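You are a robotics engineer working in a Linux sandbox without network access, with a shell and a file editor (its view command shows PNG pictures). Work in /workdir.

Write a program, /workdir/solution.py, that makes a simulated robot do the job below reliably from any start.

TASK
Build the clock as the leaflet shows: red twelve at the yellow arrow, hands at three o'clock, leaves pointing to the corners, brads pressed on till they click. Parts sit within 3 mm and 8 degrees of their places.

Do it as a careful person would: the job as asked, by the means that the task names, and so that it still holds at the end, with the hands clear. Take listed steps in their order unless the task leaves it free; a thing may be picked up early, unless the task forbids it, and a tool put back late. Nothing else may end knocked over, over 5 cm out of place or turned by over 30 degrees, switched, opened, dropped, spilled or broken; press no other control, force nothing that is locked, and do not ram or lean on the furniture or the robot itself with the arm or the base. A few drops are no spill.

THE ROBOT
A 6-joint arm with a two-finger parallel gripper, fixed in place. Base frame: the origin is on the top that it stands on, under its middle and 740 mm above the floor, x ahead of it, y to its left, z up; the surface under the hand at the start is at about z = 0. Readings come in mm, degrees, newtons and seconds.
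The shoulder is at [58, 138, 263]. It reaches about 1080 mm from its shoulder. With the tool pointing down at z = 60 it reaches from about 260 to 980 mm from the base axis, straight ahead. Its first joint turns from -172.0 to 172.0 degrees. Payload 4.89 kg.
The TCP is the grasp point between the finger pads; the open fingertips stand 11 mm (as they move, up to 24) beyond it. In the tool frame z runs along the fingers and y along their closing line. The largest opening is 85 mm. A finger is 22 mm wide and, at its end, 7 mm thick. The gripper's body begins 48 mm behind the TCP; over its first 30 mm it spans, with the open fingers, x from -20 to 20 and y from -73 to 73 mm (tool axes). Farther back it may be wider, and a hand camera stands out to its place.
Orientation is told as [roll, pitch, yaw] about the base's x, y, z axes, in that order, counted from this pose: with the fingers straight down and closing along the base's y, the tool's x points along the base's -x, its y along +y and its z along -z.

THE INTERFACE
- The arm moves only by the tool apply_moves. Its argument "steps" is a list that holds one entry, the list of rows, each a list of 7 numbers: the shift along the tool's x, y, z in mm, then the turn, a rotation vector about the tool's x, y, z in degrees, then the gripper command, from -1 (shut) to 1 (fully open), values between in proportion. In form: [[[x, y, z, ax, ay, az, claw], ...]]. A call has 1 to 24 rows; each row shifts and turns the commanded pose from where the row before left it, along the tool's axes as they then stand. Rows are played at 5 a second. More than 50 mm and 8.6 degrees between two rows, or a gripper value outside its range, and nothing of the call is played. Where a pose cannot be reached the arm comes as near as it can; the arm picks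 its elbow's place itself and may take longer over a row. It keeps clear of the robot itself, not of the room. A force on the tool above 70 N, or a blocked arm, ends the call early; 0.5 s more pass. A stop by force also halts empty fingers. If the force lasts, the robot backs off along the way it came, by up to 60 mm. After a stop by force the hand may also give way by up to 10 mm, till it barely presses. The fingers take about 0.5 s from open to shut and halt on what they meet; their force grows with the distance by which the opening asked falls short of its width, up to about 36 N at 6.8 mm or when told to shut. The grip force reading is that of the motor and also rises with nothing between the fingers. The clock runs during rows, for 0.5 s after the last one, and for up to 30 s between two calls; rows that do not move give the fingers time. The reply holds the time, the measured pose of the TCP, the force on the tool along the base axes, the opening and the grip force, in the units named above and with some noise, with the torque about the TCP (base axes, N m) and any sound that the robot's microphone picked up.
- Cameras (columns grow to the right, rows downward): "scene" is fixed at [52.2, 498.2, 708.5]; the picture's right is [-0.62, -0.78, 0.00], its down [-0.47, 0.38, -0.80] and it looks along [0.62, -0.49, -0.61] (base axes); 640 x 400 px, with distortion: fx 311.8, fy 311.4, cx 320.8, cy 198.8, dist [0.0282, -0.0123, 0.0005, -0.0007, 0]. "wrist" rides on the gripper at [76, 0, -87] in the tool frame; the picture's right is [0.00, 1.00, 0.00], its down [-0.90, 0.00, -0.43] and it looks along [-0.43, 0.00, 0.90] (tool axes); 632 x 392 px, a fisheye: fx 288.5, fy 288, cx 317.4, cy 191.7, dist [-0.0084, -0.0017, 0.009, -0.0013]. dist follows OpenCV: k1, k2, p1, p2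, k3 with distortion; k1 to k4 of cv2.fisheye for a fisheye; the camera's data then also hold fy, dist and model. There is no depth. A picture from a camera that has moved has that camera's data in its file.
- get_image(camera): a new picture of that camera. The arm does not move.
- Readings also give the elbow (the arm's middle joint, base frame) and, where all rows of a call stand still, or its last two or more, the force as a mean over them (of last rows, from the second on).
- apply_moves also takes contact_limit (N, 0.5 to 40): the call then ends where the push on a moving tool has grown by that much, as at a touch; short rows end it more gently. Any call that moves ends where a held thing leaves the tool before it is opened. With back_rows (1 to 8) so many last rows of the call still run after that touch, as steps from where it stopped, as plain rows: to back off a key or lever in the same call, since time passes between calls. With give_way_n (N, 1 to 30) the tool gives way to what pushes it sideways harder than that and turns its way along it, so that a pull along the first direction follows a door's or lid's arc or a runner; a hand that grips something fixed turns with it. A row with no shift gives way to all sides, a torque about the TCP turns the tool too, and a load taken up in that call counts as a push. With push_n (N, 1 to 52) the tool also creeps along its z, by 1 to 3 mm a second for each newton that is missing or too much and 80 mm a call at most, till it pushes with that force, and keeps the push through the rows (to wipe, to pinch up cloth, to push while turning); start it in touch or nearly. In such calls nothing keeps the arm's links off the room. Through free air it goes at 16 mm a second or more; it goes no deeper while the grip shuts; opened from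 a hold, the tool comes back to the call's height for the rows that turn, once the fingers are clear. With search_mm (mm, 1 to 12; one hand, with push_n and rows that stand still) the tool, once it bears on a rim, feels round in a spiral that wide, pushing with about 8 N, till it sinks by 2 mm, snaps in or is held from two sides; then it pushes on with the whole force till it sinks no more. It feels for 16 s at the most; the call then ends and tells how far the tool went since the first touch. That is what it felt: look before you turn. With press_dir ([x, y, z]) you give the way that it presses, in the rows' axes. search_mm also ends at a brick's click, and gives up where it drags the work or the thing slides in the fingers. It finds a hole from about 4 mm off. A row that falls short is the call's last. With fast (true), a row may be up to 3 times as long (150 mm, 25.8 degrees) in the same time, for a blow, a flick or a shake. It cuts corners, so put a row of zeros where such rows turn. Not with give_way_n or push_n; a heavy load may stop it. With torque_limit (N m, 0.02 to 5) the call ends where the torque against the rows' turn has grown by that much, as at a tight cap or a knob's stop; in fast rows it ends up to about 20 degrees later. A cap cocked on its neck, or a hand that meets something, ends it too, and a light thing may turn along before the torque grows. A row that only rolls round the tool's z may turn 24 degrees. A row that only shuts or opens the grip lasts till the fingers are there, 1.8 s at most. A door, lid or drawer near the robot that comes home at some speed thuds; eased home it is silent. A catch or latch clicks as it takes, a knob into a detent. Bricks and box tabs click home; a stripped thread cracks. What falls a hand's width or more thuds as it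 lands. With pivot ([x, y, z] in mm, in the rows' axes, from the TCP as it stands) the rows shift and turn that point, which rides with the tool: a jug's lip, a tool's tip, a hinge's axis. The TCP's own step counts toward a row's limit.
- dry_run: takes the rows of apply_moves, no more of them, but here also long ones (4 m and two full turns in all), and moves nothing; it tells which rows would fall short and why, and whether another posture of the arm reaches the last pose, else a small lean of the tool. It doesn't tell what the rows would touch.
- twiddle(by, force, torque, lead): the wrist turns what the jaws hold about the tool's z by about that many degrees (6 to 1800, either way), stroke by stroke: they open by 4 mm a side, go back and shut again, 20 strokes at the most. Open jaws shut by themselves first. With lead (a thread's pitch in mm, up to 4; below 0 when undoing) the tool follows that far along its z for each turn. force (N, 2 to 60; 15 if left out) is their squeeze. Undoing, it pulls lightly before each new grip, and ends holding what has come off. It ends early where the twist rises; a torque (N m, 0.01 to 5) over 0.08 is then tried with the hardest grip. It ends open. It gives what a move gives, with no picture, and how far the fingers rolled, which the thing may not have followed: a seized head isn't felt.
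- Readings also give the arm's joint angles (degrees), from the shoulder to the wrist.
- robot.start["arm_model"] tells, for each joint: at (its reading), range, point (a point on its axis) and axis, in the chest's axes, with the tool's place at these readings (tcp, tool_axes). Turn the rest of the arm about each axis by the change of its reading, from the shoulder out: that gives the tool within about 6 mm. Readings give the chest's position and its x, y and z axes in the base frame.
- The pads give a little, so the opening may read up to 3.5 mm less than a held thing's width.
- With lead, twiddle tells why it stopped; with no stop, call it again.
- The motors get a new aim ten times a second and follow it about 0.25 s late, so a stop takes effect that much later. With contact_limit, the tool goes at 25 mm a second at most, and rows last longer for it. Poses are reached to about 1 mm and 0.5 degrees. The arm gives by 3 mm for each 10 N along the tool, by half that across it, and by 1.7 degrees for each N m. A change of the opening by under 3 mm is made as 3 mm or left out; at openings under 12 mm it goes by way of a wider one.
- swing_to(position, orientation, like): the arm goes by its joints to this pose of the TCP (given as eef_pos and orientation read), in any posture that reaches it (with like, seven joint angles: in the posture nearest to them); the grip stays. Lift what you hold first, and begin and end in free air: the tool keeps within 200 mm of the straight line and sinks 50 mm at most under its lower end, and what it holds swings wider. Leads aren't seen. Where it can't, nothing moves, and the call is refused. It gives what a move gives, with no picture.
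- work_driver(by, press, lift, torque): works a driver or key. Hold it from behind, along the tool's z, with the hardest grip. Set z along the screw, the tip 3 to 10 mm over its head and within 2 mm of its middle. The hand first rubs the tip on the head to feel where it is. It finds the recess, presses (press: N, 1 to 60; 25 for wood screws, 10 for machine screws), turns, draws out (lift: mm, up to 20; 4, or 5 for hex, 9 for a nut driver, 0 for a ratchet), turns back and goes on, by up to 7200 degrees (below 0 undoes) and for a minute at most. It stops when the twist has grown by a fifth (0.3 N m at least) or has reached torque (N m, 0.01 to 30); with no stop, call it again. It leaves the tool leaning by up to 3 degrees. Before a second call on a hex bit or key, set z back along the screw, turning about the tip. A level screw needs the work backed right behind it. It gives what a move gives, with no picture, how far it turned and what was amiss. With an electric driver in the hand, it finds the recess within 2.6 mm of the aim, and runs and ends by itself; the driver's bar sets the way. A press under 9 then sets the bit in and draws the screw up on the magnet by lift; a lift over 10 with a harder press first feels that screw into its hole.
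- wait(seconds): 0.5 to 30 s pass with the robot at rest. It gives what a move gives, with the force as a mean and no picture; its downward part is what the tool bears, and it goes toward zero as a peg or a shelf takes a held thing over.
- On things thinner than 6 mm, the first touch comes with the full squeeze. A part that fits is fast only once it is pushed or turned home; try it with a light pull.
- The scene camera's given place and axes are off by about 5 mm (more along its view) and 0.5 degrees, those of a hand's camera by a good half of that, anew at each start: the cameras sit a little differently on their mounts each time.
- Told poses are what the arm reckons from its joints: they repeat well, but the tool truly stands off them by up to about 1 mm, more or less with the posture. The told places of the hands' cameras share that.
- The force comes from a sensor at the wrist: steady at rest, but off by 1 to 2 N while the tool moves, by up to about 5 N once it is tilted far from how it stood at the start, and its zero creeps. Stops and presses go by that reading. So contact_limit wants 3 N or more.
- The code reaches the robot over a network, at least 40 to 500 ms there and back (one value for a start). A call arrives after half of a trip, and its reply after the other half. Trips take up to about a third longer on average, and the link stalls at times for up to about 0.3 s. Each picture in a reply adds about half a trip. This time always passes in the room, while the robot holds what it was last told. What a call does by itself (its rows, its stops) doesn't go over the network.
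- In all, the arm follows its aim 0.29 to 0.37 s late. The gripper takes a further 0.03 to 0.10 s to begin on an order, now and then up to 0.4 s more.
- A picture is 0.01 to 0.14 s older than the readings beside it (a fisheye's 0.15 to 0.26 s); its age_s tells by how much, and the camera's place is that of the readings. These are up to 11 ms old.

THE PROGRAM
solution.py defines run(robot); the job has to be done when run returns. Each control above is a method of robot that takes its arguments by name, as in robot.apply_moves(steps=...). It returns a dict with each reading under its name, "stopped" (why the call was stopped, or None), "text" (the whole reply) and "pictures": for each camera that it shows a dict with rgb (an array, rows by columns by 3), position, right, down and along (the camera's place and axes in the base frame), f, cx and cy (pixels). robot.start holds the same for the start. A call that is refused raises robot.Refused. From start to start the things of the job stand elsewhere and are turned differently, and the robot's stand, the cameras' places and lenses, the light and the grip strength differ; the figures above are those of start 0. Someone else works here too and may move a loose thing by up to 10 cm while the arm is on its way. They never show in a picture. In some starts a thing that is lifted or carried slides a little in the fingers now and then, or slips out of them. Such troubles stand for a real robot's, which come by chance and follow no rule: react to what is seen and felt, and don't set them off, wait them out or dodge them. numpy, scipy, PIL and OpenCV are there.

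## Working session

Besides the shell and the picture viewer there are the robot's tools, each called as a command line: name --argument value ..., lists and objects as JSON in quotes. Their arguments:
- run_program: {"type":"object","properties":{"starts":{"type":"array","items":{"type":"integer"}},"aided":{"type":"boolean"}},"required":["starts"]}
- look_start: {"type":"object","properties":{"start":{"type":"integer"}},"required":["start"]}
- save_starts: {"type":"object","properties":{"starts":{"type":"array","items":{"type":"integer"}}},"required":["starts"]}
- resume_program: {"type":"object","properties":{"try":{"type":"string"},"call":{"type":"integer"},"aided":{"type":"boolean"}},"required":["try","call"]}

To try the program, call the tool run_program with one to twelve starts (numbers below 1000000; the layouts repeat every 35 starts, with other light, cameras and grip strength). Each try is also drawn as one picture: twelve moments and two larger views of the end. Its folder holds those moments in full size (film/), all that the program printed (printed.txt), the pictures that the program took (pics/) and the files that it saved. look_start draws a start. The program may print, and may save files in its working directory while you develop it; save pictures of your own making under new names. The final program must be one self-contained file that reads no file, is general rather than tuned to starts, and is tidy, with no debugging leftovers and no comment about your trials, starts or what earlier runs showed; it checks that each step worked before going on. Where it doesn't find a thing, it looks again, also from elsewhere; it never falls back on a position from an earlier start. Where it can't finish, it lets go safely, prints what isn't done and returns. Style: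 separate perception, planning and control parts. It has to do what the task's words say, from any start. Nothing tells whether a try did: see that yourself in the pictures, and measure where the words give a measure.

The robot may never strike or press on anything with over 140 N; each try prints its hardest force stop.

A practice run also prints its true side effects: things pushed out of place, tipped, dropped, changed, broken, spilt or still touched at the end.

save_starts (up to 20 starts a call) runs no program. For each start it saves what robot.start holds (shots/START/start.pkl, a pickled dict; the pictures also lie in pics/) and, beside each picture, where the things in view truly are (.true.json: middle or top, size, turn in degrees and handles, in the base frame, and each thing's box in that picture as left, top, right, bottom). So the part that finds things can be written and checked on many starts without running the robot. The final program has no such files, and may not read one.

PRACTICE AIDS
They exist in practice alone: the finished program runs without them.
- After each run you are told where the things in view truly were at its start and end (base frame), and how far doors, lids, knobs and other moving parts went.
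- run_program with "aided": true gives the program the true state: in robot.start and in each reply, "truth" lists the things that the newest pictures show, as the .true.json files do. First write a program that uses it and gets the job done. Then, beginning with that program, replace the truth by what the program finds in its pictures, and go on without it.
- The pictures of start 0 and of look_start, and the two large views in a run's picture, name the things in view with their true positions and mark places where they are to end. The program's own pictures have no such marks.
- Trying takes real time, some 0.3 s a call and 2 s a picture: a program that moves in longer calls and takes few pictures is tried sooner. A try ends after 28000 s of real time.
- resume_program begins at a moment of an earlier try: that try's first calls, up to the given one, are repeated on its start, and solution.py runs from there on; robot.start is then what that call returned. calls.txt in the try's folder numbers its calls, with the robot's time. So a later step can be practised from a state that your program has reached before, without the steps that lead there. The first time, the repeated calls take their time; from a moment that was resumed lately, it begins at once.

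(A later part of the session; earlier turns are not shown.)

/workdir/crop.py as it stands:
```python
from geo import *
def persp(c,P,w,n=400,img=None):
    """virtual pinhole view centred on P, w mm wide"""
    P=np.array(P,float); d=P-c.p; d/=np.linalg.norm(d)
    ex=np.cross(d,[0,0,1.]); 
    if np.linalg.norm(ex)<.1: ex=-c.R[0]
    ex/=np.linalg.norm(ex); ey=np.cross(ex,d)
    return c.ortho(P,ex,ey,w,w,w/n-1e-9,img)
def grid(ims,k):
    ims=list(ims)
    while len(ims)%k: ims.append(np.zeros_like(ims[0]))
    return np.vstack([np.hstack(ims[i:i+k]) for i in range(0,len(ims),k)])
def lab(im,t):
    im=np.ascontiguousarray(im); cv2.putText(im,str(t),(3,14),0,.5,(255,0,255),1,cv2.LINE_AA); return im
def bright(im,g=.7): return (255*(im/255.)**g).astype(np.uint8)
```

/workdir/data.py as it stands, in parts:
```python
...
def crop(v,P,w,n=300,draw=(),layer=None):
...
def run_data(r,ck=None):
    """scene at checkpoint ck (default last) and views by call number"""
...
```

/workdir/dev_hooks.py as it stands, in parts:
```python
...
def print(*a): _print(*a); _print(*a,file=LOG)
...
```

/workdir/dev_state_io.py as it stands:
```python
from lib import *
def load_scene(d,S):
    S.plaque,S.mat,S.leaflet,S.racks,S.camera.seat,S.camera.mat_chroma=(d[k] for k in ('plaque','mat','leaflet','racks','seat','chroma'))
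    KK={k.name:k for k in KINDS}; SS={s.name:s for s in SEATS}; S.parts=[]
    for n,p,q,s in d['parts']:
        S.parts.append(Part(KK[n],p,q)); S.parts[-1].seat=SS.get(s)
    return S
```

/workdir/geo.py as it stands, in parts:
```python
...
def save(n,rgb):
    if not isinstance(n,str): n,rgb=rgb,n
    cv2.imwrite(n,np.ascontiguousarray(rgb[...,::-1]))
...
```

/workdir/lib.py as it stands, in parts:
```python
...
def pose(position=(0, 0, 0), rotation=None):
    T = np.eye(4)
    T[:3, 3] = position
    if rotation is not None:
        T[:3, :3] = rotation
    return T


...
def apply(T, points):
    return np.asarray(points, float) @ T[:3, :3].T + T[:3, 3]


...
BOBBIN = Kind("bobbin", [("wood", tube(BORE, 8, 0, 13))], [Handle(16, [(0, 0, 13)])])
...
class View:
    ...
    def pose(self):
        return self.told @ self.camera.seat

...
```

```bash
cd /workdir && cat src/i_grasps.py src/k_arm.py
```

```text
# ======================================================================================
# Planning: how to take a part so that it can be put where it belongs.
# ======================================================================================

def spins(degrees):
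    return np.array([pose(rotation=turn(Z, a)) for a in degrees])


def surface_points(triangles, spacing=1.5):
    count = int(np.linalg.norm(triangles - np.roll(triangles, 1, axis=1), axis=2).max() / spacing) + 2
    a, b = np.triu_indices(count + 1)
    shares = np.stack([a, b - a, count - b], axis=1) / count
    points = (shares @ triangles).reshape(-1, 3)
    return points[np.unique((points / spacing).round(), axis=0, return_index=True)[1]]


def stem_hidden(kind, tools):
    """For tool poses in a part's frame, whether the part hides its own stem from the camera."""
    triangles = kind.shape.triangles
    return kind.has_stem & hidden_behind(triangles[triangles[..., 2].min(axis=1) > -1], -8 * Z,
                                         placed_by(tools, CAMERA_PLACE[None])[:, 0])


def bearing_cost(lines, depth, aside):
    """What it costs that pads which reach this deep cover only so much of the lines."""
    cost = abs(aside) / 4 + 0.15 * max(0, 4 - depth)
    for line in lines:
        length = 0.5 * len(line)
        covered = 0.5 * np.sum((line[:, 2] < depth - 0.3) & (np.abs(line[:, 0] - aside) < 10))
        if covered < min(3.9, 0.6 * length) or depth > len(lines[0]) / 4 + 5:
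            return np.inf
        cost += 0.5 * max(0, min(0.85 * length, 9) - covered)
    return cost


@functools.lru_cache(None)
def grasps_of(kind):
    """Every way to hold a part: tool poses in the part's frame, their widths and their costs."""
    surface = surface_points(kind.solid)
    poses, widths, costs = [], [], []
    for handle in kind.handles:
        centre, sides = pose(np.concatenate(handle.lines).mean(axis=0)), spins(handle.sides)
        tip = fingertip(kind.firmness * handle.width)
        for pitch, flip in itertools.product(np.arange(-180, 180, 6.0), (0, 180)[:1 + bool(handle.offset)]):
            level = centre @ pose(rotation=turn(Y, pitch) @ turn(Z, flip) @ TOOL_DOWN)
            lines = [apply(invert(level), line) for line in handle.lines]
            blind = 1.8 * stem_hidden(kind, sides @ level @ pose((5 - tip) * Z))
            in_the_way = []
            for side in sides[:1] if kind.is_round else sides:
                points = apply(invert(side @ level), surface)
                out = np.abs(points[:, 1]) - handle.width / 2
                in_the_way.append(points[(out > (0.7 if kind.firmness > 0.9 or not handle.offset else 2)) & (out < 14)])
            for depth, aside in itertools.product(np.arange(-1.5, 12.1, 1.0), (0, -4, 4, -7.5, 7.5)):
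                cost = handle.awkward + bearing_cost(lines, depth, aside)
                if np.isfinite(cost):
                    free = np.resize([not np.any((np.abs(points[:, 0] - aside) < 11.8)
                                                 & (points[:, 2] < depth + 1.2))
                                      for points in in_the_way], len(sides))
                    poses.append(sides[free] @ level @ pose((aside, 0, depth - tip)))
                    widths += [handle.width] * free.sum()
                    costs.append(cost + blind[free])
    return np.concatenate(poses).astype(np.float32), np.array(widths), np.concatenate(costs)


class Transfer:
    """A planned move of a part: the grasp in its frame, the jaws' width and the gap a side as they
    come, the part's pose at the goal, and how far above that the fingertips let it come."""

    def __init__(self, grasp, width, gap, goal, short):
        self.grasp, self.width, self.gap, self.goal, self.short = grasp, width, gap, goal, short


def turns_about(point, degrees):
    return pose(point) @ spins(degrees) @ pose(-point)


class Assembling:
    """The goal of putting a part into its seat, turned at most by the swing from how it belongs."""

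    def __init__(self, seat, plaque, swing=0):
        self.placed, self.kind = plaque @ seat.pose, seat.kind
        swing = 165 if seat.any_turn else swing
        self.turns = turns_about(self.placed[:3, 3], range(-swing, swing + 1 + 15 * seat.any_turn, 15))
        self.most_short = seat.entry - min(0.4 * seat.entry, 7)

    def aim(self, grasps):
        """For each grasp, the part's pose at the goal and what the tool's tilt there costs."""
        goals = np.tile(self.placed, (len(grasps), 1, 1))
        if self.kind is BOBBIN:
            goals[grasps[:, 2, 2] > 0] = self.placed @ pose(2 * BOBBIN.middle, turn(X, 180))
        return goals, tilt_costs(goals @ grasps)


class Resting:
    """The goal of setting a part down on a free spot, as nearly upright as it can lie."""

    most_short = 7.0

    def __init__(self, kind, spot):
        self.kind, self.spot, self.turns = kind, spot, turns_about(spot, range(0, 360, 15))

    def aim(self, grasps):
        pitches = np.arange(-60, 61, 6.0)
        tools = np.array([turn(Y, pitch) @ TOOL_DOWN for pitch in pitches])
        rotations = tools @ grasps[:, None, :3, :3].transpose(0, 1, 3, 2)
        ups = rotations[..., 2, :]
        amiss = np.abs(angle(np.abs(ups) if self.kind is BOBBIN else ups, Z) - self.kind.lying_tilt)
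        if self.kind is SPRIG:
            amiss += 40 * np.maximum(0, -ups[..., 1])
        costs = (pitches / 40) ** 2 + np.minimum(amiss, 90) / 5 + amiss / 50
        goals = np.tile(np.eye(4), (len(grasps), 1, 1))
        goals[:, :3, :3] = rotations[np.arange(len(grasps)), costs.argmin(axis=1)]
        goals[:, :3, 3] = self.spot - goals[:, :3, :3] @ self.kind.middle
        goals[:, 2, 3] = self.spot[2] - np.min(goals[:, 2, :3] @ self.kind.corners.T, axis=1)
        return goals, costs.min(axis=1)


def tilt_costs(tools):
    tilts, rolls = angle(tools[:, :3, 2], -Z), np.degrees(np.arcsin(np.abs(tools[:, 2, 1])))
    return np.where((tilts < 64) & (rolls < 30), (tilts / 32) ** 2 + (rolls / 12) ** 2, np.inf)


class GraspPlanner:
    """Searches the grasps of a part for the best one that works at both ends of its move."""

    APPROACH = 32.0
    RELEASE_GAP = 3.5
    # Gap a side, room round and room under the fingertips, and the cost of making do with that.
    ROOMS = ((5.5, 3, 1.8, 0), (5.5, 2, 0.9, 0.5), (4, 1, 0.9, 1.3), (2.5, 1, 0.4, 2.5))

    def __init__(self, planner):
        self.planner = planner

    def workable(self, tools, space, opening):
        """Which poses the arm can come to along the fingers, and leave straight upward."""
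        good = np.ones(len(tools), bool)
        for back, up in ((0, 0), (self.APPROACH, 0), (0, 30)):
            if good.any():
                there = tools[good] @ pose(-back * Z)
                there[:, 2, 3] += up
                good[good] = self.planner.arm_clear(there, space, opening)[0]
        return good

    def rate_takes(self, tools, width, space):
        """The gap with which the fingertips fit round a part in each pose, and its cost."""
        gaps, costs = np.zeros(len(tools)), np.full(len(tools), np.inf)
        todo = np.flatnonzero(space.clearance(tools, pad_points(width, 2.5)[::7], 0) > 0)
        for gap, margin, above, cost in self.ROOMS:
            fits = space.clearance(tools[todo], pad_points(width, gap), margin) > above
            gaps[todo[fits]], costs[todo[fits]] = gap, cost
            todo = todo[~fits]
        return gaps, costs

    def shortfalls(self, tools, width, space):
        """How far above each pose the tool has to stay for its fingertips to open freely."""
        points = pad_points(width, self.RELEASE_GAP)
        tips = points[points[:, 2] > points[:, 2].max() - 8]
        return np.maximum(0, 0.8 - space.clearance(tools, tips, 2))

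    def transfers(self, part, goal, space):
        """Yields the transfers that work, about the best first, shunning grasps like failed ones."""
        grasps, widths, costs = grasps_of(part.kind)
        costs = costs + tilt_costs(part.pose @ grasps)
        for tool in part.failed:
            costs = costs + 3 * (np.einsum("nij,ij->n", (part.pose @ grasps)[:, :3, :3], tool[:3, :3]) > 2.8)
        index = np.flatnonzero(np.isfinite(costs))
        goals, goal_costs = goal.aim(grasps[index])
        keep = np.isfinite(goal_costs)
        index, goals, costs = index[keep], goals[keep], (costs[index] + goal_costs)[keep]
        grasps, widths, gaps = grasps[index].astype(float), widths[index], np.zeros(len(index))
        for width in set(widths):
            gaps[widths == width], extra = self.rate_takes(part.pose @ grasps[widths == width],
                                                           width, space)
            costs[widths == width] += extra
        order = np.argsort(costs)[:np.isfinite(costs).sum()]
        for chunk in np.array_split(order, len(order) // 400 + 1):
            takes = part.pose @ grasps[chunk]
            shorts, totals = self.rate_leaves(goal, goals[chunk], grasps[chunk], widths[chunk], space)
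            totals += (costs[chunk] + self.twist_costs(takes))[:, None]
            ranked = np.argsort(totals.min(axis=1))[:np.isfinite(totals.min(axis=1)).sum()]
            for batch in np.array_split(ranked, len(ranked) // 60 + 1):
                opening = np.max((widths + 2 * gaps)[chunk[batch]], initial=0)
                for k in batch[self.workable(takes[batch], space, opening)]:
                    n = chunk[k]
                    yield from self.best_leave(goal.turns @ goals[n], grasps[n], widths[n], gaps[n],
                                               shorts[k], totals[k], space)

    def deliveries(self, grasp, width, goal, space):
        """Yields the transfer, if there is one, that brings a part in the jaws to the goal."""
        goals = goal.aim(grasp[None])[0]
        shorts, costs = self.rate_leaves(goal, goals, grasp[None], np.array([width]), space)
        yield from self.best_leave(goal.turns @ goals[0], grasp, width, 0, shorts[0], costs[0], space)

    def rate_leaves(self, goal, goals, grasps, widths, space):
        """For each grasp and each turn of the goal, the shortfall there and the cost."""
        leaves = goal.turns @ (goals @ grasps)[:, None]
        shorts = np.zeros(leaves.shape[:2])
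        for width in set(widths):
            shorts[widths == width] = self.shortfalls(leaves[widths == width].reshape(-1, 4, 4), width,
                                                      space).reshape(-1, leaves.shape[1])
        return shorts, np.where(shorts < goal.most_short, self.twist_costs(leaves) + 0.25 * shorts, np.inf)

    def best_leave(self, goals, grasp, width, gap, shorts, costs, space):
        """A list with the transfer to the cheapest of these goals that works, or an empty one."""
        options = np.argsort(costs)[:np.isfinite(costs).sum()]
        tools = goals[options] @ grasp
        tools[:, 2, 3] += shorts[options]
        return [Transfer(grasp, width, gap, goals[k], shorts[k])
                for k in options[self.workable(tools, space, width + 2 * self.RELEASE_GAP)][:1]]

    def twist_costs(self, tools):
        """A slight cost for turning the last joint far from the middle of its range."""
        outward = np.moveaxis(tools[..., :3, 3] - self.planner.kinematics.points[0], -1, 0)
        return (wrap(heading(outward) - yaw_of(tools)) / 200) ** 2

    def resting_places(self, part, mat, space):
        """Yields a few goals on free spots of the mat: roomy, handy for the arm, near the part."""
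        grid = np.array(list(itertools.product(range(-400, 401, 16), range(-150, 151, 15), [0])))
        spots, radius = apply(mat, grid), part.kind.radius
        room = sum(12.0 * (space.at(spots, round(radius) + extra) < MAT_TOP + 1)
                   for extra in range(6, 70, 12))
        reach = np.linalg.norm((spots - self.planner.kinematics.points[0])[:, :2], axis=1)
        costs = np.linalg.norm(spots - part.middle, axis=1) / 300 - room / 25 + ((reach - 540) / 190) ** 2
        costs[(room == 0) | (np.abs(grid[:, :2]) > np.subtract(MAT_HALF, radius + 10)).any(axis=1)] = np.inf
        for _ in range(3):
            spot = spots[costs.argmin()]
            if np.isfinite(costs.min()):
                yield Resting(part.kind, spot)
            costs[np.linalg.norm(spots - spot, axis=1) < 70] = np.inf
# ======================================================================================
# Control: moving the arm and the jaws.
# ======================================================================================

class Arm:
    """Plays lists of tool poses on the robot and keeps its latest readings."""

    ROWS_PER_CALL = 24
    STEP, TURN = 44.0, 7.6
    GRAIN = np.array([1, 1, 1, 0.5, 0.5, 0.5])    # the arm moves by whole multiples of these

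    def __init__(self, robot):
        self.robot = robot
        self.reply, self.clicks = robot.start, 0
        self.claw = float(np.clip(2 * robot.start["opening"] / WIDEST - 1, -1, 1))

    @property
    def tool(self):
        rotation = Rotation.from_euler("xyz", self.reply["orientation"], degrees=True)
        return pose(self.reply["eef_pos"], rotation.as_matrix() @ TOOL_DOWN)

    @property
    def opening(self):
        return self.reply["opening"]

    @property
    def stopped(self):
        return bool(self.reply["stopped"]) or any("out of reach" in key for key in self.reply)

    def row(self, start, goal):
        change = np.hstack([apply(invert(start), goal[:3, 3]), turn_between(start, goal)])
        return (change / self.GRAIN).round() * self.GRAIN

    def rows(self, poses, step):
        """The rows that lead from the present pose through these, each within the limits."""
        rows, start = [], self.tool
        last = start
        for goal in poses:
            count = int(max(distance(start, goal) / step,
                            np.linalg.norm(turn_between(start, goal)) / self.TURN)) + 1
            for k in range(1, count + 1):
                row = self.row(last, blend(start, goal, k / count))
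                rows.append([*row.tolist(), self.claw])
                last = last @ nudged(np.eye(4), row)
            start = goal
        return rows

    def still(self, count):
        return [[0.0] * 6 + [self.claw]] * count

    def play(self, rows, **options):
        """Plays the rows; False if the robot stopped on the way."""
        for first in range(0, len(rows), self.ROWS_PER_CALL):
            self.reply = self.robot.apply_moves(steps=[rows[first:first + self.ROWS_PER_CALL]],
                                                **options)
            self.clicks += any(sound in str(self.reply.get("heard")) for sound in ("snap", "click"))
            if self.stopped:
                return False
        return True

    def move(self, poses, step=STEP, rest=2, **options):
        return self.play(self.rows(poses, step) + self.still(rest), **options)

    def reach(self, goal, step=STEP, **options):
        """Moves straight to the goal, and then by what is still amiss."""
        for _ in range(3):
            if not self.move([goal], step, 1, **options):
                return False
            if (np.abs(apply(invert(self.tool), goal[:3, 3])) < 0.6).all():
                break
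        return True

    def lift(self, height):
        return self.move([shifted(self.tool, height * Z)], 12, 0)

    def feel_to(self, goal, step=2.5):
        """Moves slowly to the goal; True if the tool touches something on the way."""
        return not self.move([goal], step, 0, contact_limit=4)

    def press(self, force):
        """Pushes straight down with this force."""
        down = self.tool[:3, :3].T @ -Z
        self.play(self.still(6), push_n=force, press_dir=down.tolist())

    def set_opening(self, opening):
        self.claw = float(np.clip(2 * opening / WIDEST - 1, -1, 1))
        return self.play(self.still(4))

    def picture(self, camera):
        reply = self.robot.get_image(camera="wrist")
        return View(camera, reply["pictures"]["wrist"], self.tool, self.opening)
```

```bash
cd /workdir && cat src/m_scout.py src/n_builder.py src/z_run.py
```

```text
# ======================================================================================
# Looking about: taking the hand camera where the scene needs it.
# ======================================================================================

class Trouble(Exception):
    """A step has not worked."""


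class Scout:
    """Moves the hand about and keeps the scene up to date."""

    # Spots on and round the mat that are looked at, in a first and in a second round.
    SURVEYS = ([(x, -100) for x in (300, 120, -120, -330)]
               + [(x, 40) for x in (-420, -270, -120, 120, 270, 420)]
               + [(x, 185) for x in (420, 290, 150, 0, -150, -290, -420)],
               [(x, -200) for x in (-480, -320, -160, 0, 160, 320, 480)]
               + [(x, -30) for x in (490, 350, 200, 0, -200, -350, -490)]
               + [(x, 120) for x in (-490, -350, -210, -70, 70, 210, 350, 490)]
               + [(x, 260) for x in (430, 280, -280, -430)])

    def __init__(self, arm, planner, scene):
        self.arm, self.planner, self.scene = arm, planner, scene

    def picture(self):
        return self.arm.picture(self.scene.camera)

    def travel(self, goal, space, gap=12, load=np.zeros((0, 3))):
        """Takes the tool to the goal by a free way; False if there is none or it is cut short."""
        way = self.planner.route(self.arm.tool, goal, space, self.arm.opening, gap, load)
        return way is not None and self.arm.move(way)

    def set_opening(self, opening, space):
        """Opens or shuts the empty jaws, first rising clear of what they would sweep over."""
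        low, high = sorted([opening, self.arm.opening])
        if high - low > 2:
            swept = np.vstack([pad_points(low, (high - low) / 2), hand_points(high)])
            lack = 6 - space.clearance(self.arm.tool[None], swept, 3)[0]
            if 0 < lack < 100:
                self.arm.lift(lack + 1)
            self.arm.set_opening(opening)

    def look_at(self, target, reach, space, gap=14, wish=None, unlike=()):
        """A list with a picture of the target from about that far, or an empty one."""
        self.set_opening(WIDEST, space)
        places = self.planner.viewpoint(target, reach, space, self.arm.opening, gap, self.arm.tool,
                                        wish, unlike)
        for place in itertools.islice(places, 6):
            if self.travel(place, space, gap):
                return [self.picture()]
        return []

    def look_round(self, target, reach, gap=14):
        """Pictures of the target from two sides."""
        space = map_of(self.scene)
        views = self.look_at(target, reach, space, gap)
        return views + self.look_at(target, reach, space, gap, None, [target - v.eye for v in views])

    def overview(self):
        """Pictures of the whole table from high up."""
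        self.arm.move([shifted(self.arm.tool, (335 - self.arm.tool[2, 3]) * Z)])
        base, space, views = self.planner.kinematics.points[0] * (1, 1, 0), map_of(self.scene), []
        for bearing in (30, -10, -50):
            if self.travel(tool_pose(base + turn(Z, bearing) @ X * 420 + 335 * Z, bearing), space):
                views.append(self.picture())
        return views

    def find_workplace(self):
        """Finds the plaque and the mat, calibrates the camera on the plaque, and finds the parts."""
        scene, views = self.scene, self.overview()
        if not (scene.find_plaque(views) and scene.find_mat(views)):
            raise Trouble("the plaque and the mat are not to be seen")
        space, middle, close = map_of(scene), scene.plaque[:3, 3], []
        for yaw, back, tilt in ((-120, 87, 0), (-90, 122, 25), (-40, 122, 0), (0, 122, 30),
                                (40, 87, 0), (90, 122, 25), (120, 87, 0)):
            yaw += heading(middle)
            direction = turn(Z, yaw) @ turn(Y, -tilt) @ -Z
            if self.travel(tool_pose(middle - back * direction, yaw, direction), space, 25):
                close.append(self.picture())
        if not scene.calibrate(close):
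            raise Trouble("the camera could not be calibrated on the plaque")
        views = self.survey(self.SURVEYS[0])
        scene.find_racks(views + close)
        self.gather(views)

    def survey(self, spots):
        space, mat = map_of(self.scene), self.scene.mat
        return [view for spot in spots for view in self.look_at(
            apply(mat, (*spot, 2)), 235, space, 30, -Z + 0.15 * mat[:3, 1])]

    def gather(self, views):
        """Finds the missing parts in the pictures, and takes a closer look at doubtful ones."""
        scene = self.scene
        for part in scene.find_parts(scene.missing(), views):
            if part.kind in scene.missing() and not claimed(part.middle, scene.parts):
                scene.parts.append(part)
                self.inspect(part)

    def inspect(self, part, reach=8):
        """Measures a part afresh from two sides; if it isn't there, it is struck off the scene."""
        views = self.look_round(part.middle, 135 + part.kind.radius / 2)
        seen = self.scene.fit(part.kind, views, part.middle, reach, part)
        found = seen is not None and seen.quality > LIKELY
        if found:
            part.pose, part.quality, part.close_views = seen.pose, seen.quality, views
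        else:
            self.scene.parts.remove(part)
        return found

    def review(self, part):
        """Finds a part again that may have rolled or been pushed a little way."""
        if not self.inspect(part, 18):
            self.search_near(part.middle)

    def find_plaque_again(self):
        self.scene.find_plaque(self.overview())

    def search_near(self, point):
        """Looks for missing parts round a point."""
        self.gather(self.look_round(np.array([*point[:2], MAT_TOP]), 230, 35))

    def find(self, seat):
        """A loose part for the seat, measured well enough to plan a grasp; one that is in the
        seat's way comes first."""
        surveys, place = list(self.SURVEYS), (self.scene.plaque @ seat.pose)[:3, 3]
        while True:
            loose = [part for part in self.scene.parts if part.kind is seat.kind and part.seat is None]
            if loose:
                part = min(loose, key=lambda part: (not part.covers(place, 25), len(part.failed), part.tilt))
                if part.close_views or (part.tilt < 0.1 and part.kind is not SPRIG) or self.inspect(part):
                    return part
                self.search_near(part.middle)
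            elif surveys:
                self.gather(self.survey(surveys.pop(0)))
            else:
                raise Trouble(f"no loose {seat.kind.name} is to be found")
# ======================================================================================
# The job: taking each part to its seat, and checking it there.
# ======================================================================================

def first(options):
    return next(iter(options), None)


class Hold:
    """A part in the jaws: the tool's pose in its frame, its width there and the jaws' opening."""

    def __init__(self, part, grasp, width, opening):
        self.part, self.grasp, self.width, self.opening = part, grasp, width, opening


class Builder:
    """Builds the clock seat by seat; what goes wrong in a step is looked at and tried again."""

    TRIES = 10
    PRESSES = (15, 28, 40, 52)
    BACK = pose(-GraspPlanner.APPROACH * Z)

    def __init__(self, scout):
        self.scout, self.arm, self.scene = scout, scout.arm, scout.scene
        self.grasps, self.hold = GraspPlanner(scout.planner), None

    def vacant(self):
        return [seat for seat in SEATS if all(part.seat is not seat for part in self.scene.parts)]

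    def build(self):
        """Fills the seats in order, then puts right whatever the last look finds amiss."""
        for _ in range(5):
            for seat in self.vacant():
                if not self.fill(seat):
                    raise Trouble(f"the {seat.name} could not be put in place")
            amiss = self.audit()
            if not amiss:
                return
            self.put_right(amiss[0])
        raise Trouble(f"the {amiss[0].kind.name} does not sit as it should")

    def withdraw(self):
        """Sets down what the jaws may still hold, and takes the hand up and clear."""
        arm = self.arm
        if self.hold is not None:
            self.set_down(self.hold)
        arm.lift(max(0, 120 - arm.tool[2, 3]))
        arm.set_opening(WIDEST)

    def fill(self, seat):
        """Puts a part into the seat; False if that hasn't worked."""
        for _ in range(self.TRIES):
            try:
                part = self.scout.find(seat)
                transfer = self.plan(part, seat)
                if transfer is None:
                    self.lay_better(part)
                    continue
                clicks = self.arm.clicks
                self.assemble(self.take(part, transfer), seat, transfer)
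                if self.confirm(part, seat):
                    return part.kind is not BRAD or self.arm.clicks > clicks or self.snap(part)
            except Trouble as trouble:
                print(f"{seat.name}: {trouble}")
        return False

    def plan(self, part, seat):
        """The move into the seat; a sprig that can't go in as it belongs goes in turned at first."""
        space = map_of(self.scene, part)
        for swing in (0, 45, 90) if part.kind is SPRIG else (0,):
            transfer = first(self.grasps.transfers(part, Assembling(seat, self.scene.plaque, swing), space))
            if transfer is not None:
                return transfer
        return None

    # ---- taking, carrying and setting down --------------------------------------------

    def take(self, part, transfer):
        """Grips a part and lifts it clear."""
        arm, scene, width = self.arm, self.scene, transfer.width
        space, planned = map_of(scene), part.pose @ transfer.grasp
        note("take", part.pose[:3, 3], part.tilt, "w", width, transfer.gap, "tilt", angle(planned[:3, 2], -Z), angle((transfer.goal @ transfer.grasp)[:3, 2], -Z), "tip", apply(transfer.grasp, fingertip(width) * Z), "short", transfer.short)
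        self.scout.set_opening(width + 2 * transfer.gap, space)
        if not self.scout.travel(planned @ self.BACK, space):
            part.failed.append(planned)
            raise Trouble("the hand found no way to the part")
        if not scene.measure(part, self.scout.picture()):
            self.scout.review(part)
            raise Trouble("the part does not lie as it did")
        tool = part.pose @ transfer.grasp
        note("measured", tool[:3, 3] - planned[:3, 3], turn_between(planned, tool))
        arrived = arm.reach(tool, 5, contact_limit=4) or distance(arm.tool, tool) < 2.5
        grasp = transfer.grasp @ pose(apply(invert(tool), arm.tool[:3, 3]) * (1, 0, 1))
        squeezed = part.kind.firmness * width
        if arrived:
            arm.set_opening(squeezed - 8 if squeezed > 22 else 0)
        note("grip", arm.opening, apply(invert(tool), arm.tool[:3, 3]))
        if not (arrived and abs(arm.opening - squeezed) < 3.6):
            part.failed.append(planned)
            self.let_go(max(width, arm.opening - 2 * transfer.gap * (not arrived)))
            self.scout.review(part)
            raise Trouble("the jaws did not close on the part as planned")
        hold, corners = Hold(part, grasp, width, arm.opening), apply(part.pose, part.kind.corners)
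        self.hold = hold
        arm.lift(10 + max(0, map_of(scene, part).at(corners, 3).max() - corners[:, 2].min()))
        part.close_views = []
        self.check(hold)
        return hold

    def check(self, hold):
        if self.arm.opening < hold.opening - 4.5:
            self.scene.parts.remove(hold.part)
            self.hold = None
            self.scout.search_near(self.arm.tool[:3, 3])
            raise Trouble("the part has slipped out of the fingers")

    def carry(self, hold, goal, space):
        """Takes the held part to a pose; False if there is no way."""
        load = apply(invert(hold.grasp), hold.part.kind.corners)
        arrived = self.scout.travel(goal @ hold.grasp, space, 9, load)
        self.check(hold)
        return arrived

    def let_go(self, width):
        self.hold = None
        self.arm.set_opening(width + 2 * GraspPlanner.RELEASE_GAP)
        self.arm.move([self.arm.tool @ self.BACK], 12)

    def lay_better(self, part):
        """Moves a part that can't go straight to its seat to a free spot, more nearly upright."""
        space = map_of(self.scene, part)
        transfer = first(transfer for goal in self.grasps.resting_places(part, self.scene.mat, space)
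                         for transfer in self.grasps.transfers(part, goal, space))
        if transfer is None:
            self.scout.review(part)
            raise Trouble("there is no way to grip the part")
        self.set_down(self.take(part, transfer), transfer)

    def set_down(self, hold, transfer=None):
        """Sets the held part down on a free spot, and looks how it has come to lie."""
        arm, part, space = self.arm, hold.part, map_of(self.scene, hold.part)
        others = (other for goal in self.grasps.resting_places(part, self.scene.mat, space)
                  for other in self.grasps.deliveries(hold.grasp, hold.width, goal, space))
        for transfer in itertools.chain(filter(None, [transfer]), others):
            if self.carry(hold, shifted(transfer.goal, (transfer.short + 16) * Z), space):
                arm.feel_to(shifted(arm.tool, -(16 if transfer.short else 19) * Z))
                break
        else:
            arm.feel_to(shifted(arm.tool, -arm.tool[2, 3] * Z), 4)
        part.pose, part.failed = arm.tool @ invert(hold.grasp), []
        note("set down", part.pose[:3, 3], part.tilt)
        self.let_go(hold.width)
        self.scout.review(part)

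    # ---- seating -----------------------------------------------------------------------

    def assemble(self, hold, seat, transfer):
        """Brings the held part into its seat and lets go, or else sets it down."""
        scene, part = self.scene, hold.part
        home = invert(scene.plaque) @ transfer.goal
        for aside in (0, 0, 1.8, -1.8):
            if not self.hover(hold, seat, home):
                break
            tool = scene.plaque @ home @ hold.grasp
            if self.lower(hold, seat, shifted(tool, aside * unit(tool[:3, 0] * (1, 1, 0)))):
                part.pose = scene.plaque @ home
                return self.let_go(hold.width)
            self.arm.lift(8)
        self.set_down(hold)
        raise Trouble("the part did not go into its seat")

    def hover(self, hold, seat, home):
        """Brings the held part over its seat, and measures both; False if that doesn't work.

        The first look is from above all posts, in case the plaque has been moved."""
        scene, kind = self.scene, hold.part.kind
        heights = [seat.entry + 10]
        if distance(self.arm.tool, scene.plaque @ home @ hold.grasp) > seat.entry + 20:
            heights.insert(0, max(heights[0], 62 - seat.pose[2, 3]))
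        for height in heights:
            for _ in range(3):
                if not self.carry(hold, shifted(scene.plaque @ home, height * Z), map_of(scene, hold.part)):
                    return False
                view = self.scout.picture()
                if scene.follow_plaque([view], [apply(view.tool @ invert(hold.grasp), kind.solid)]):
                    break
                self.scout.find_plaque_again()
            else:
                return False
        grasp = scene.in_hand(kind, view, hold.grasp, hold.width)
        hold.grasp = hold.grasp if grasp is None else grasp
        return grasp is not None

    def lower(self, hold, seat, tool):
        """Lowers the tool nearly to this pose, as the fingers allow; True if the part engages."""
        arm = self.arm
        short = self.grasps.shortfalls(tool[None], hold.width, map_of(self.scene, hold.part))[0]
        arm.reach(shifted(tool, (seat.entry + 4) * Z), 12)
        note("above", (arm.tool - tool)[:2, 3])
        arm.feel_to(shifted(arm.tool, (tool[2, 3] + max(short, 1.6) - arm.tool[2, 3]) * Z))
        self.check(hold)
        note("height", arm.tool[2, 3] - tool[2, 3], short)
        return arm.tool[2, 3] - tool[2, 3] < seat.entry - (1 if hold.part.kind is RING else 2.5)

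    def confirm(self, part, seat):
        """Looks whether a part that has been let go sits in its seat; if not, how it lies."""
        scene, scout = self.scene, self.scout
        views = [scout.picture()]
        scene.follow_plaque(views, [part.solid])
        seen = scene.on_seat(part, seat, views)
        if seen.quality < SURE * seat.kind.plainness or not scene.sits(seen, seat):
            views = scout.look_round(part.middle, 135 + part.kind.radius / 2)
            seen = scene.on_seat(part, seat, views)
        if seen.quality < LIKELY * seat.kind.plainness:
            scout.review(part)
            raise Trouble("the part is not in its seat")
        part.pose, part.close_views, part.failed = seen.pose, views, []
        if scene.sits(part, seat):
            part.seat = seat
        return part.seat is seat

    def snap(self, brad):
        """Presses a brad with the shut fingertips, harder and harder; True as soon as it clicks."""
        arm, space, clicks = self.arm, map_of(self.scene), self.arm.clicks
        top = np.array([*brad.pose[:2, 3], brad.solid[..., 2].max()])
        tool = tool_pose(top + fingertip(0) * Z, yaw_of(arm.tool))
        self.scout.set_opening(0, space)
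        if self.scout.travel(shifted(tool, 10 * Z), space, 5):
            arm.feel_to(shifted(tool, -3 * Z))
            for force in self.PRESSES:
                if arm.clicks == clicks:
                    arm.press(force)
                    note("press", force, arm.tool[2, 3] - tool[2, 3])
            arm.lift(30)
        return arm.clicks > clicks

    # ---- the last look -----------------------------------------------------------------

    def audit(self):
        """Looks at the parts that later work may have disturbed; gives those that sit badly."""
        scene, amiss = self.scene, []
        for seats in AUDITS:
            middle = np.mean([(scene.plaque @ seat.pose)[:3, 3] for seat in seats], axis=0)
            views = self.scout.look_round(middle, 165)
            scene.follow_plaque(views)
            for part in [part for part in scene.parts if part.seat in seats]:
                seen = scene.on_seat(part, part.seat, views)
                if seen.quality > LIKELY * part.kind.plainness and scene.sits(seen, part.seat):
                    part.pose = seen.pose
                else:
                    amiss.append(part)
        return amiss

    def put_right(self, part):
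        """Turns a clock hand to its hour, or marks a flower or sprig to be seated anew."""
        if part.kind in (HOUR_HAND, MINUTE_HAND):
            part.pose = self.scene.on_seat(part, part.seat, self.scout.look_round(part.middle, 150)).pose
            self.turn_hand(part)
        elif part.kind.has_stem:
            part.seat = None
            self.scout.review(part)

    def turn_hand(self, hand):
        """Takes the blade of a clock hand between the fingertips and swings it to its hour."""
        arm, space = self.arm, map_of(self.scene, hand)
        home = self.scene.plaque @ hand.seat.pose
        amiss = turn_between(home, hand.pose)[2]
        along = max(26, hand.kind.corners[:, 1].max() - 15)
        for side in (0, 180):
            grasp = pose((0, along, fingertip(8) - 1), turn(Z, 90 + side) @ TOOL_DOWN)
            arc = home @ spins(np.linspace(amiss, 0, 2 + int(abs(amiss) / 6))) @ grasp
            self.scout.set_opening(24, space)
            if self.grasps.workable(arc, space, 24).all() and self.scout.travel(arc[0] @ self.BACK, space):
                if arm.reach(arc[0], 5, contact_limit=4):
                    arm.set_opening(15)
                    arm.move(arc, 4, contact_limit=6)
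                    arm.reach(arc[-1])
                    arm.set_opening(4)
                return self.let_go(14)
def run(robot):
    scout = Scout(Arm(robot), Planner(Kinematics(robot.start)), Scene())
    builder = Builder(scout)
    try:
        scout.find_workplace()
        builder.build()
        print("The clock is built.")
    except (Trouble, robot.Refused) as trouble:
        left = ", ".join(seat.name for seat in builder.vacant()) or "nothing"
        print(f"Not finished: {trouble}. Still to be put in place: {left}.")
    builder.withdraw()
```

```bash
cd /workdir && cat dev_hooks.py dev_run.py data.py tl.py; ls runs | tail -20
```

```text
import pickle, base64, time
np.set_printoptions(suppress=True, linewidth=170, precision=2)
class Dev:
    calls=0; views=[]; start=None; verbose=False; truth=None
LOG=open('log.txt','w',buffering=1)
_print=print
def print(*a): _print(*a); _print(*a,file=LOG)
def log(*a): _print(*a,file=LOG)
def note(*a): log('   ',Dev.calls,*[round(float(x),2) if isinstance(x,(float,np.floating)) else tuple(round(float(y),2) if isinstance(y,(float,np.floating)) else y for y in x) if isinstance(x,tuple) else {k:v for k,v in x.items() if k not in BORING} if isinstance(x,dict) else x for x in a])
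BORING=('stopped','text','time_s','eef_pos','orientation','force','ft_torque','opening','finger_force','joint angles','elbow','chest position','chest axes','pictures','truth','mean force','stops so far',"joints allow a turn about the tool's z of")
class Counted:
    def __init__(self, robot):
        self._r=robot; self.start=robot.start; self.Refused=robot.Refused
    def __getattr__(self, name):
        f=getattr(self._r,name)
        def call(**k):
            Dev.calls+=1; r=f(**k)
            if r.get('truth'): Dev.truth=r['truth']['things'] if isinstance(r['truth'],dict) else r['truth']
            if name!='get_image':
                extra={a:str(b)[:150] for a,b in r.items() if a not in BORING and 'as much as was asked' not in str(b)}
                if Dev.verbose or extra:
                    log('   #%d'%Dev.calls,{a:b for a,b in k.items() if a not in('steps','press_dir')} or '',r['eef_pos'],'F',r['force'],'op',r['opening'],r['finger_force'],extra or r['stopped'] or '')
            return r
        return call
_picture=Arm.picture
def picture(self,camera):
    v=_picture(self,camera); Dev.views.append((Dev.calls,v.tool,v.opening)); v.number=Dev.calls; return v
Arm.picture=picture
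def dump_scene(S):
    return dict(plaque=S.plaque,mat=S.mat,leaflet=S.leaflet,racks=S.racks,seat=S.camera.seat,chroma=S.camera.mat_chroma,
        parts=[(p.kind.name,p.pose,p.quality,p.seat and p.seat.name) for p in S.parts])
def load_scene(d,S):
    S.plaque,S.mat,S.leaflet,S.racks,S.camera.seat,S.camera.mat_chroma=(d[k] for k in ('plaque','mat','leaflet','racks','seat','chroma'))
    KK={k.name:k for k in KINDS}; SS={s.name:s for s in SEATS}; S.parts=[]
    for n,p,q,s in d['parts']:
        S.parts.append(Part(KK[n],p,q)); S.parts[-1].seat=SS.get(s)
    return S
CKS={}
def checkpoint(name,S,arm):
    CKS[Dev.calls]=dict(dump_scene(S),name=name,claw=arm.claw,start={k:Dev.start[k] for k in ('arm_model','chest position','chest axes')})
    pickle.dump((CKS,Dev.views),open('ck.pkl','wb')); log('== #%d %s t=%.0f cpu=%.0f'%(Dev.calls,name,arm.reply['time_s'],time.process_time()))
def setup(robot):
    robot=Counted(robot); arm=Arm(robot); S=Scene(); Dev.start=robot.start
    if 'STATE' in globals():
        Dev.calls,d=pickle.loads(base64.b64decode(STATE)); load_scene(d,S); Dev.start=d['start']; arm.claw=d['claw']
    return robot,arm,Planner(Kinematics(Dev.start)),S
_fill,_audit=Builder.fill,Builder.audit
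def fill(self,seat):
    self.arm.play(self.arm.still(1)); checkpoint(seat.name,self.scene,self.arm); return _fill(self,seat)
def audit(self):
    self.arm.play(self.arm.still(1)); checkpoint('audit',self.scene,self.arm); r=_audit(self)
    if r: print('audit',[p.seat.name for p in r])
    return r
Builder.fill,Builder.audit=fill,audit
def run(robot):
    robot,arm,P,S=setup(robot); scout=Scout(arm,P,S); B=Builder(scout)
    try:
        if S.plaque is None: scout.find_workplace()
        B.build(); print('BUILT')
    except Trouble as t: print('FAILED',t)
    finally:
        arm.play(arm.still(1)); checkpoint('end',S,arm)
    B.withdraw()
from lib import *
from crop import save,bright,grid,lab
import pickle,os,time
np.set_printoptions(suppress=True,linewidth=170,precision=2)
RUNS=['007_start5','007_start10','008_start0','008_start28','009_start56','009_start69','009_start46','009_start41','009_start50','009_start64']
def load(r):
    o,M,T,st=pickle.load(open(f'runs/{r}/shots.pkl','rb')); cam=Camera()
    V={}
    for x in o: V.setdefault(x[0],[]).append(View(cam,*x[1:]))
    f=f'runs/{r}/cal.pkl'
    if not os.path.exists(f):
        plq=[t for t in T if t['name'].startswith('clock')][0]
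        P0=pose([*plq['centre'][:2],28],turn(Z,plq['yaw']))
        def place(x,v): return invert(v.told@nudged(np.eye(4),x[6:12]))@nudged(P0,x[:6])
        x,sc=align(PLAQUE,V['cal'],place,[5,5,5,.2,.2,2,4,4,4,.5,.5,.5],(5,4,2.5,1.5,1,.5,.3,.3))
        print(r,x.round(2),round(sc,2)); cam.seat=nudged(np.eye(4),x[6:12]); P=nudged(P0,x[:6])
        pts=apply(P,np.array([(a,b,-20) for a in np.linspace(-150,150,20) for b in (-115,115)]))
        ch=np.median(np.concatenate([sampled(v.layer('chroma'),v.project(pts[v.shows(pts)])[None])[0] for v in V['cal']]),0)[:2]
        pickle.dump((cam.seat,ch,P),open(f,'wb'))
    cam.seat,cam.mat_chroma,P=pickle.load(open(f,'rb'))
    return V,M,T,P
def crop(v,P,w,n=300,draw=(),layer=None):
    P=np.array(P,float); e=v.eye; d=unit(P-e); ex=np.cross(d,Z); ex=unit(ex if np.linalg.norm(ex)>.05 else -v.pose[:3,0]); ey=np.cross(ex,d)
    a=(np.arange(n)+.5)/n*w-w/2; G=P+a[None,:,None]*ex-a[:,None,None]*ey
    src=v.rgb if layer is None else np.dstack([(255*v.layer(l)).astype(np.uint8) for l in (layer*3)[:3]])
    im=bright(cv2.remap(src,v.project(G).astype(np.float32),None,cv2.INTER_CUBIC)).copy()
    for sh,T in draw:
        sh=getattr(sh,'shape',sh) if not isinstance(sh,np.ndarray) else sh
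        Q=apply(T,sh.points[sh.visible_edges(apply(invert(T),e))[0]]) if hasattr(sh,'points') else apply(T,sh)
        Q=e+(Q-e)*(((P-e)@d)/((Q-e)@d))[:,None]-P
        for q in Q: cv2.circle(im,(int((q@ex/w+.5)*n*8-4),int((-q@ey/w+.5)*n*8-4)),7,(255,0,255),-1,cv2.LINE_AA,3)
    return im
def kind_of(name):
    return {'cream':RING,'short':HOUR_HAND,'long':MINUTE_HAND,'gold':GOLD_GEAR,'teal':TEAL_GEAR,'orange':ORANGE_GEAR,'white':WHITE_GEAR,'wooden':BOBBIN,'red':RED_FLOWER,'yellow':YELLOW_FLOWER,'blue':BLUE_FLOWER,'green':SPRIG}.get(name.split()[0])
def scene(r):
    V,M,T,P=load(r); S=Scene(); S.camera=V['cal'][0].camera
    S.plaque,S.mat,S.leaflet,S.racks,pp=pickle.load(open(f'runs/{r}/scene.pkl','rb'))
    KK={k.name:k for k in globals().values() if isinstance(k,Kind)}
    S.parts=[Part(KK[n],p,q) for n,p,q in pp]; return V,M,T,S
def nearest(vs,h,n=3): return sorted([v for v in vs if v.shows(h)[0]],key=lambda v:np.linalg.norm(v.eye-h))[:n]
import json,glob
from dev_state_io import load_scene
def run_data(r,ck=None):
    """scene at checkpoint ck (default last) and views by call number"""
    C,L=pickle.load(open(f'runs/{r}/ck.pkl','rb')); S=load_scene(C[ck or max(C)],Scene()); V={}
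    files=sorted(f for f in glob.glob(f'runs/{r}/pics/*_wrist.png') if not f.endswith('/000_wrist.png'))
    files.sort(key=lambda f:int(os.path.basename(f).split('_')[0]))
    class Lazy(dict):
        def __missing__(self,n):
            k=[x[0] for x in L].index(n); f=files[k]; p=json.load(open(f[:-3]+'json')); p['rgb']=cv2.imread(f)[...,::-1].copy()
            self[n]=View(S.camera,p,L[k][1],L[k][2]); return self[n]
    V=Lazy(); V.numbers=[x[0] for x in L]; V.C=C; return S,V
import json,pickle,numpy as np
def things(i):
    seen={}
    for c in ['scene','wrist']:
      for t in json.load(open(f'shots/{i}/pics/000_{c}.true.json'))['things']:
        seen[(t['name'],tuple(t['centre']))]=t
    return list(seen.values())
if __name__=='__main__':
  for i in range(40):
    T=things(i)
    s=pickle.load(open(f'shots/{i}/start.pkl','rb'))
    p=[t for t in T if t['name']=='clock plaque'][0]
    a=np.radians(p['yaw']+45*0); 
    print(i,len(T),'plq',p['centre'],p['yaw'],'eef',s['eef_pos'],s['orientation'],'chest',s['chest position'],'cam',s['pictures']['scene']['position'], s['pictures']['wrist']['f'])
    print('     ',[(t['name'].split()[0]+t['name'].split()[-1][:2],t['tilt'],t['foot_top_z'][0]) for t in T if t['tilt']>2])
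009_start64
009_start69
010_start41
011_start5
012_start2
013_start2
014_start2
015_start2
016_start2
017_start2
018_start2
019_start2
020_start2
021_start2
022_start2
023_start2
024_start1
024_start10
024_start3
024_start5
```

```bash
cd /workdir && ls runs/024_start5 && cut -c1-260 runs/024_start5/log.txt | head -120
```

```text
calls.txt
ck.pkl
film
film.png
log.txt
pics
printed.txt
solution.py
== #58 dial ring t=146 cpu=70
    58 take [ 283.32 -119.48    8.44] 0.0 w 20 5.5 tilt 0.0 0.09 tip [50.23 13.46  3.52] short 4.32
    62 measure 1.29 [ 0.08 -0.07 -0.61] 0.0
    62 measured [-0.35 -0.18 -0.44] [-0.    0.    0.47]
    64 grip 19.2 [-0.5  -0.03 -0.58]
    67 plaque 0.81 [ 0.14 -0.13 -0.05]
    69 plaque 0.81 [0.09 0.26 0.27]
    69 in hand 0.7 0.83 [-1.01  0.72  0.  ] [-0.  0. -0.]
    71 above [0.04 0.66]
    72 height 4.31 3.84
    75 plaque 0.81 [ 0.15 -0.01 -0.14]
    75 on seat 0.52 0.71 [ 1.17 -0.34  0.37] [-2.73 -1.44  0.  ]
== #76 bobbin for the white gear t=181 cpu=72
    76 take [725.6   98.06   7.7 ] 0.0 w 16 5.5 tilt 6.0 6.01 tip [ 0.35 -0.09  3.04] short 0.0
    78 measure 1.6 [ 1.9  -0.32 -2.72] 0.0
    78 measured [-0.21  0.2   0.3 ] [ 0.03 -0.    0.3 ]
    81 grip 15.4 [0.34 0.31 0.11]
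    84 plaque 0.78 [-0.57  0.06 -0.22]
    86 plaque 0.78 [-0.03  0.17  0.24]
    86 in hand 0.42 0.82 [-3.97  0.15  3.48] [ 0.    1.56 -0.  ]
    87 above [-0.27  0.57]
    88 height 28.13 0.0
    91 plaque 0.77 [ 0.24 -0.36 -0.26]
    91 on seat 0.09 0.29 [-0.24 -0.09 -3.64] [  0.01  -0.12 149.99]
    96 on seat 0.1 0.19 [-0.55  0.07 -3.57] [  0.01  -0.12 149.99]
bobbin for the white gear: the part is not in its seat
    109 take [510.35  41.38  34.91] 89.77 w 16 2.5 tilt 32.56 59.97 tip [-2.37  0.63  9.7 ] short 7.14
    113 measure 0.57 [-0.22 -0.05 -0.12] 1.71
bobbin for the white gear: the part does not lie as it did
    118 take [510.04  41.66  36.05] 93.62 w 16 4.0 tilt 38.47 47.97 tip [-2.96  0.79  9.13] short 5.21
    122 measure 0.06 [ 0.53 -0.1  -0.74] 4.07
bobbin for the white gear: the part does not lie as it did
    127 take [509.64  41.02  36.4 ] 95.47 w 16 4.0 tilt 26.4 59.97 tip [-1.53  0.41 10.2 ] short 7.65
    131 measure 0.58 [-0.02  0.26 -0.37] 5.06
bobbin for the white gear: the part does not lie as it did
    136 take [509.55  41.02  36.51] 95.46 w 16 4.0 tilt 27.96 59.95 tip [-2.12  1.22  9.7 ] short 7.14
    140 measure 0.43 [ 0.3   0.13 -0.33] 6.56
bobbin for the white gear: the part does not lie as it did
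    145 take [523.32  39.88  35.45] 91.58 w 16 2.5 tilt 1.59 60.0 tip [-0.48  0.   10.5 ] short 0.0
    149 measure 1.42 [-0.02 -0.04 -0.01] 0.14
    149 measured [-0.1  -0.64 -0.02] [-1.44 -0.02 -0.13]
   #151  [511.4, 40.5, 66.6] F [1.4, 1.0, 5.9] op 0.0 29.2 {'stopped in row 1': 'the force on the tool passed its limit at 113 N (the readings are from after the stop); the commanded pose is now the measured one'}
    151 grip 0.0 [ 0.52  0.13 -7.83]
bobbin for the white gear: the jaws did not close on the part as planned
    158 take [517.41  43.12  35.08] 82.6 w 16 5.5 tilt 49.41 48.03 tip [ 0.8  -0.22 11.13] short 7.23
    162 measure 1.05 [ 0.9  -0.09 -0.68] 8.79
bobbin for the white gear: the part does not lie as it did
    167 take [505.22  43.58  34.82] 90.17 w 16 5.5 tilt 42.24 47.99 tip [-2.32  0.    3.21] short 5.89
    171 measure 1.05 [-0.72 -0.11  0.44] 7.23
bobbin for the white gear: the part does not lie as it did
    176 take [505.2   43.74  35.36] 93.4 w 16 5.5 tilt 38.97 47.99 tip [-3.17  0.   13.73] short 9.83
    180 measure 0.05 [-0.08 -0.34  0.17] 5.33
bobbin for the white gear: the part does not lie as it did
    185 take [505.13  43.32  35.18] 89.18 w 16 5.5 tilt 41.66 47.99 tip [-3.81  0.    4.54] short 4.55
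    189 measure 0.82 [-1.21  0.06  0.73] 10.63
bobbin for the white gear: the part does not lie as it did
FAILED the bobbin for the white gear could not be put in place
== #195 end t=453 cpu=89
```

```bash
cd /workdir && cat > t.py <<'E'
import lib; lib.note=lambda *a:None
from data import *
S,V=run_data('024_start5',76)
print(V.numbers)
p=[p for p in S.parts if p.kind is BOBBIN]
for q in p: print(q.pose[:3,3],q.tilt,q.quality)
ims=[]
for n in (78,84,86):
    v=V[n]; P=apply(v.tool,[0,0,18]) if n>78 else np.array([725.6,98,14])
    ims.append(lab(crop(v,P,70,400),str(n)))
for n in (91,113,149):
    ims.append(lab(crop(V[n],[512,42,36],90,400),str(n)))
save('v/a.png',grid(ims,3))
E
cat crop.py | head -40; python3 t.py; sed -n 148,153p runs/024_start5/calls.txt | cut -c1-300
```

```text
from geo import *
def persp(c,P,w,n=400,img=None):
    """virtual pinhole view centred on P, w mm wide"""
    P=np.array(P,float); d=P-c.p; d/=np.linalg.norm(d)
    ex=np.cross(d,[0,0,1.]); 
    if np.linalg.norm(ex)<.1: ex=-c.R[0]
    ex/=np.linalg.norm(ex); ey=np.cross(ex,d)
    return c.ortho(P,ex,ey,w,w,w/n-1e-9,img)
def grid(ims,k):
    ims=list(ims)
    while len(ims)%k: ims.append(np.zeros_like(ims[0]))
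    return np.vstack([np.hstack(ims[i:i+k]) for i in range(0,len(ims),k)])
def lab(im,t):
    im=np.ascontiguousarray(im); cv2.putText(im,str(t),(3,14),0,.5,(255,0,255),1,cv2.LINE_AA); return im
def bright(im,g=.7): return (255*(im/255.)**g).astype(np.uint8)
[3, 5, 7, 9, 11, 13, 15, 17, 19, 21, 23, 25, 27, 29, 31, 33, 35, 37, 39, 41, 43, 45, 47, 49, 51, 53, 55, 57, 62, 67, 69, 75, 78, 84, 86, 91, 94, 96, 98, 100, 102, 104, 106, 109, 113, 116, 118, 122, 125, 127, 131, 134, 136, 140, 143, 145, 149, 156, 158, 162, 165, 167, 171, 174, 176, 180, 183, 185, 189, 192, 194]
[725.6   98.06   7.7 ] 0.00011459665254114654 1.319439921294702
[760.92 340.04   6.91] 89.88944036266957 0.8563655198142673
148 344.3 s apply_moves
149 344.7 s get_image
150 347.6 s apply_moves
151 348.9 s apply_moves
152 351.3 s apply_moves
153 353.3 s apply_moves
```

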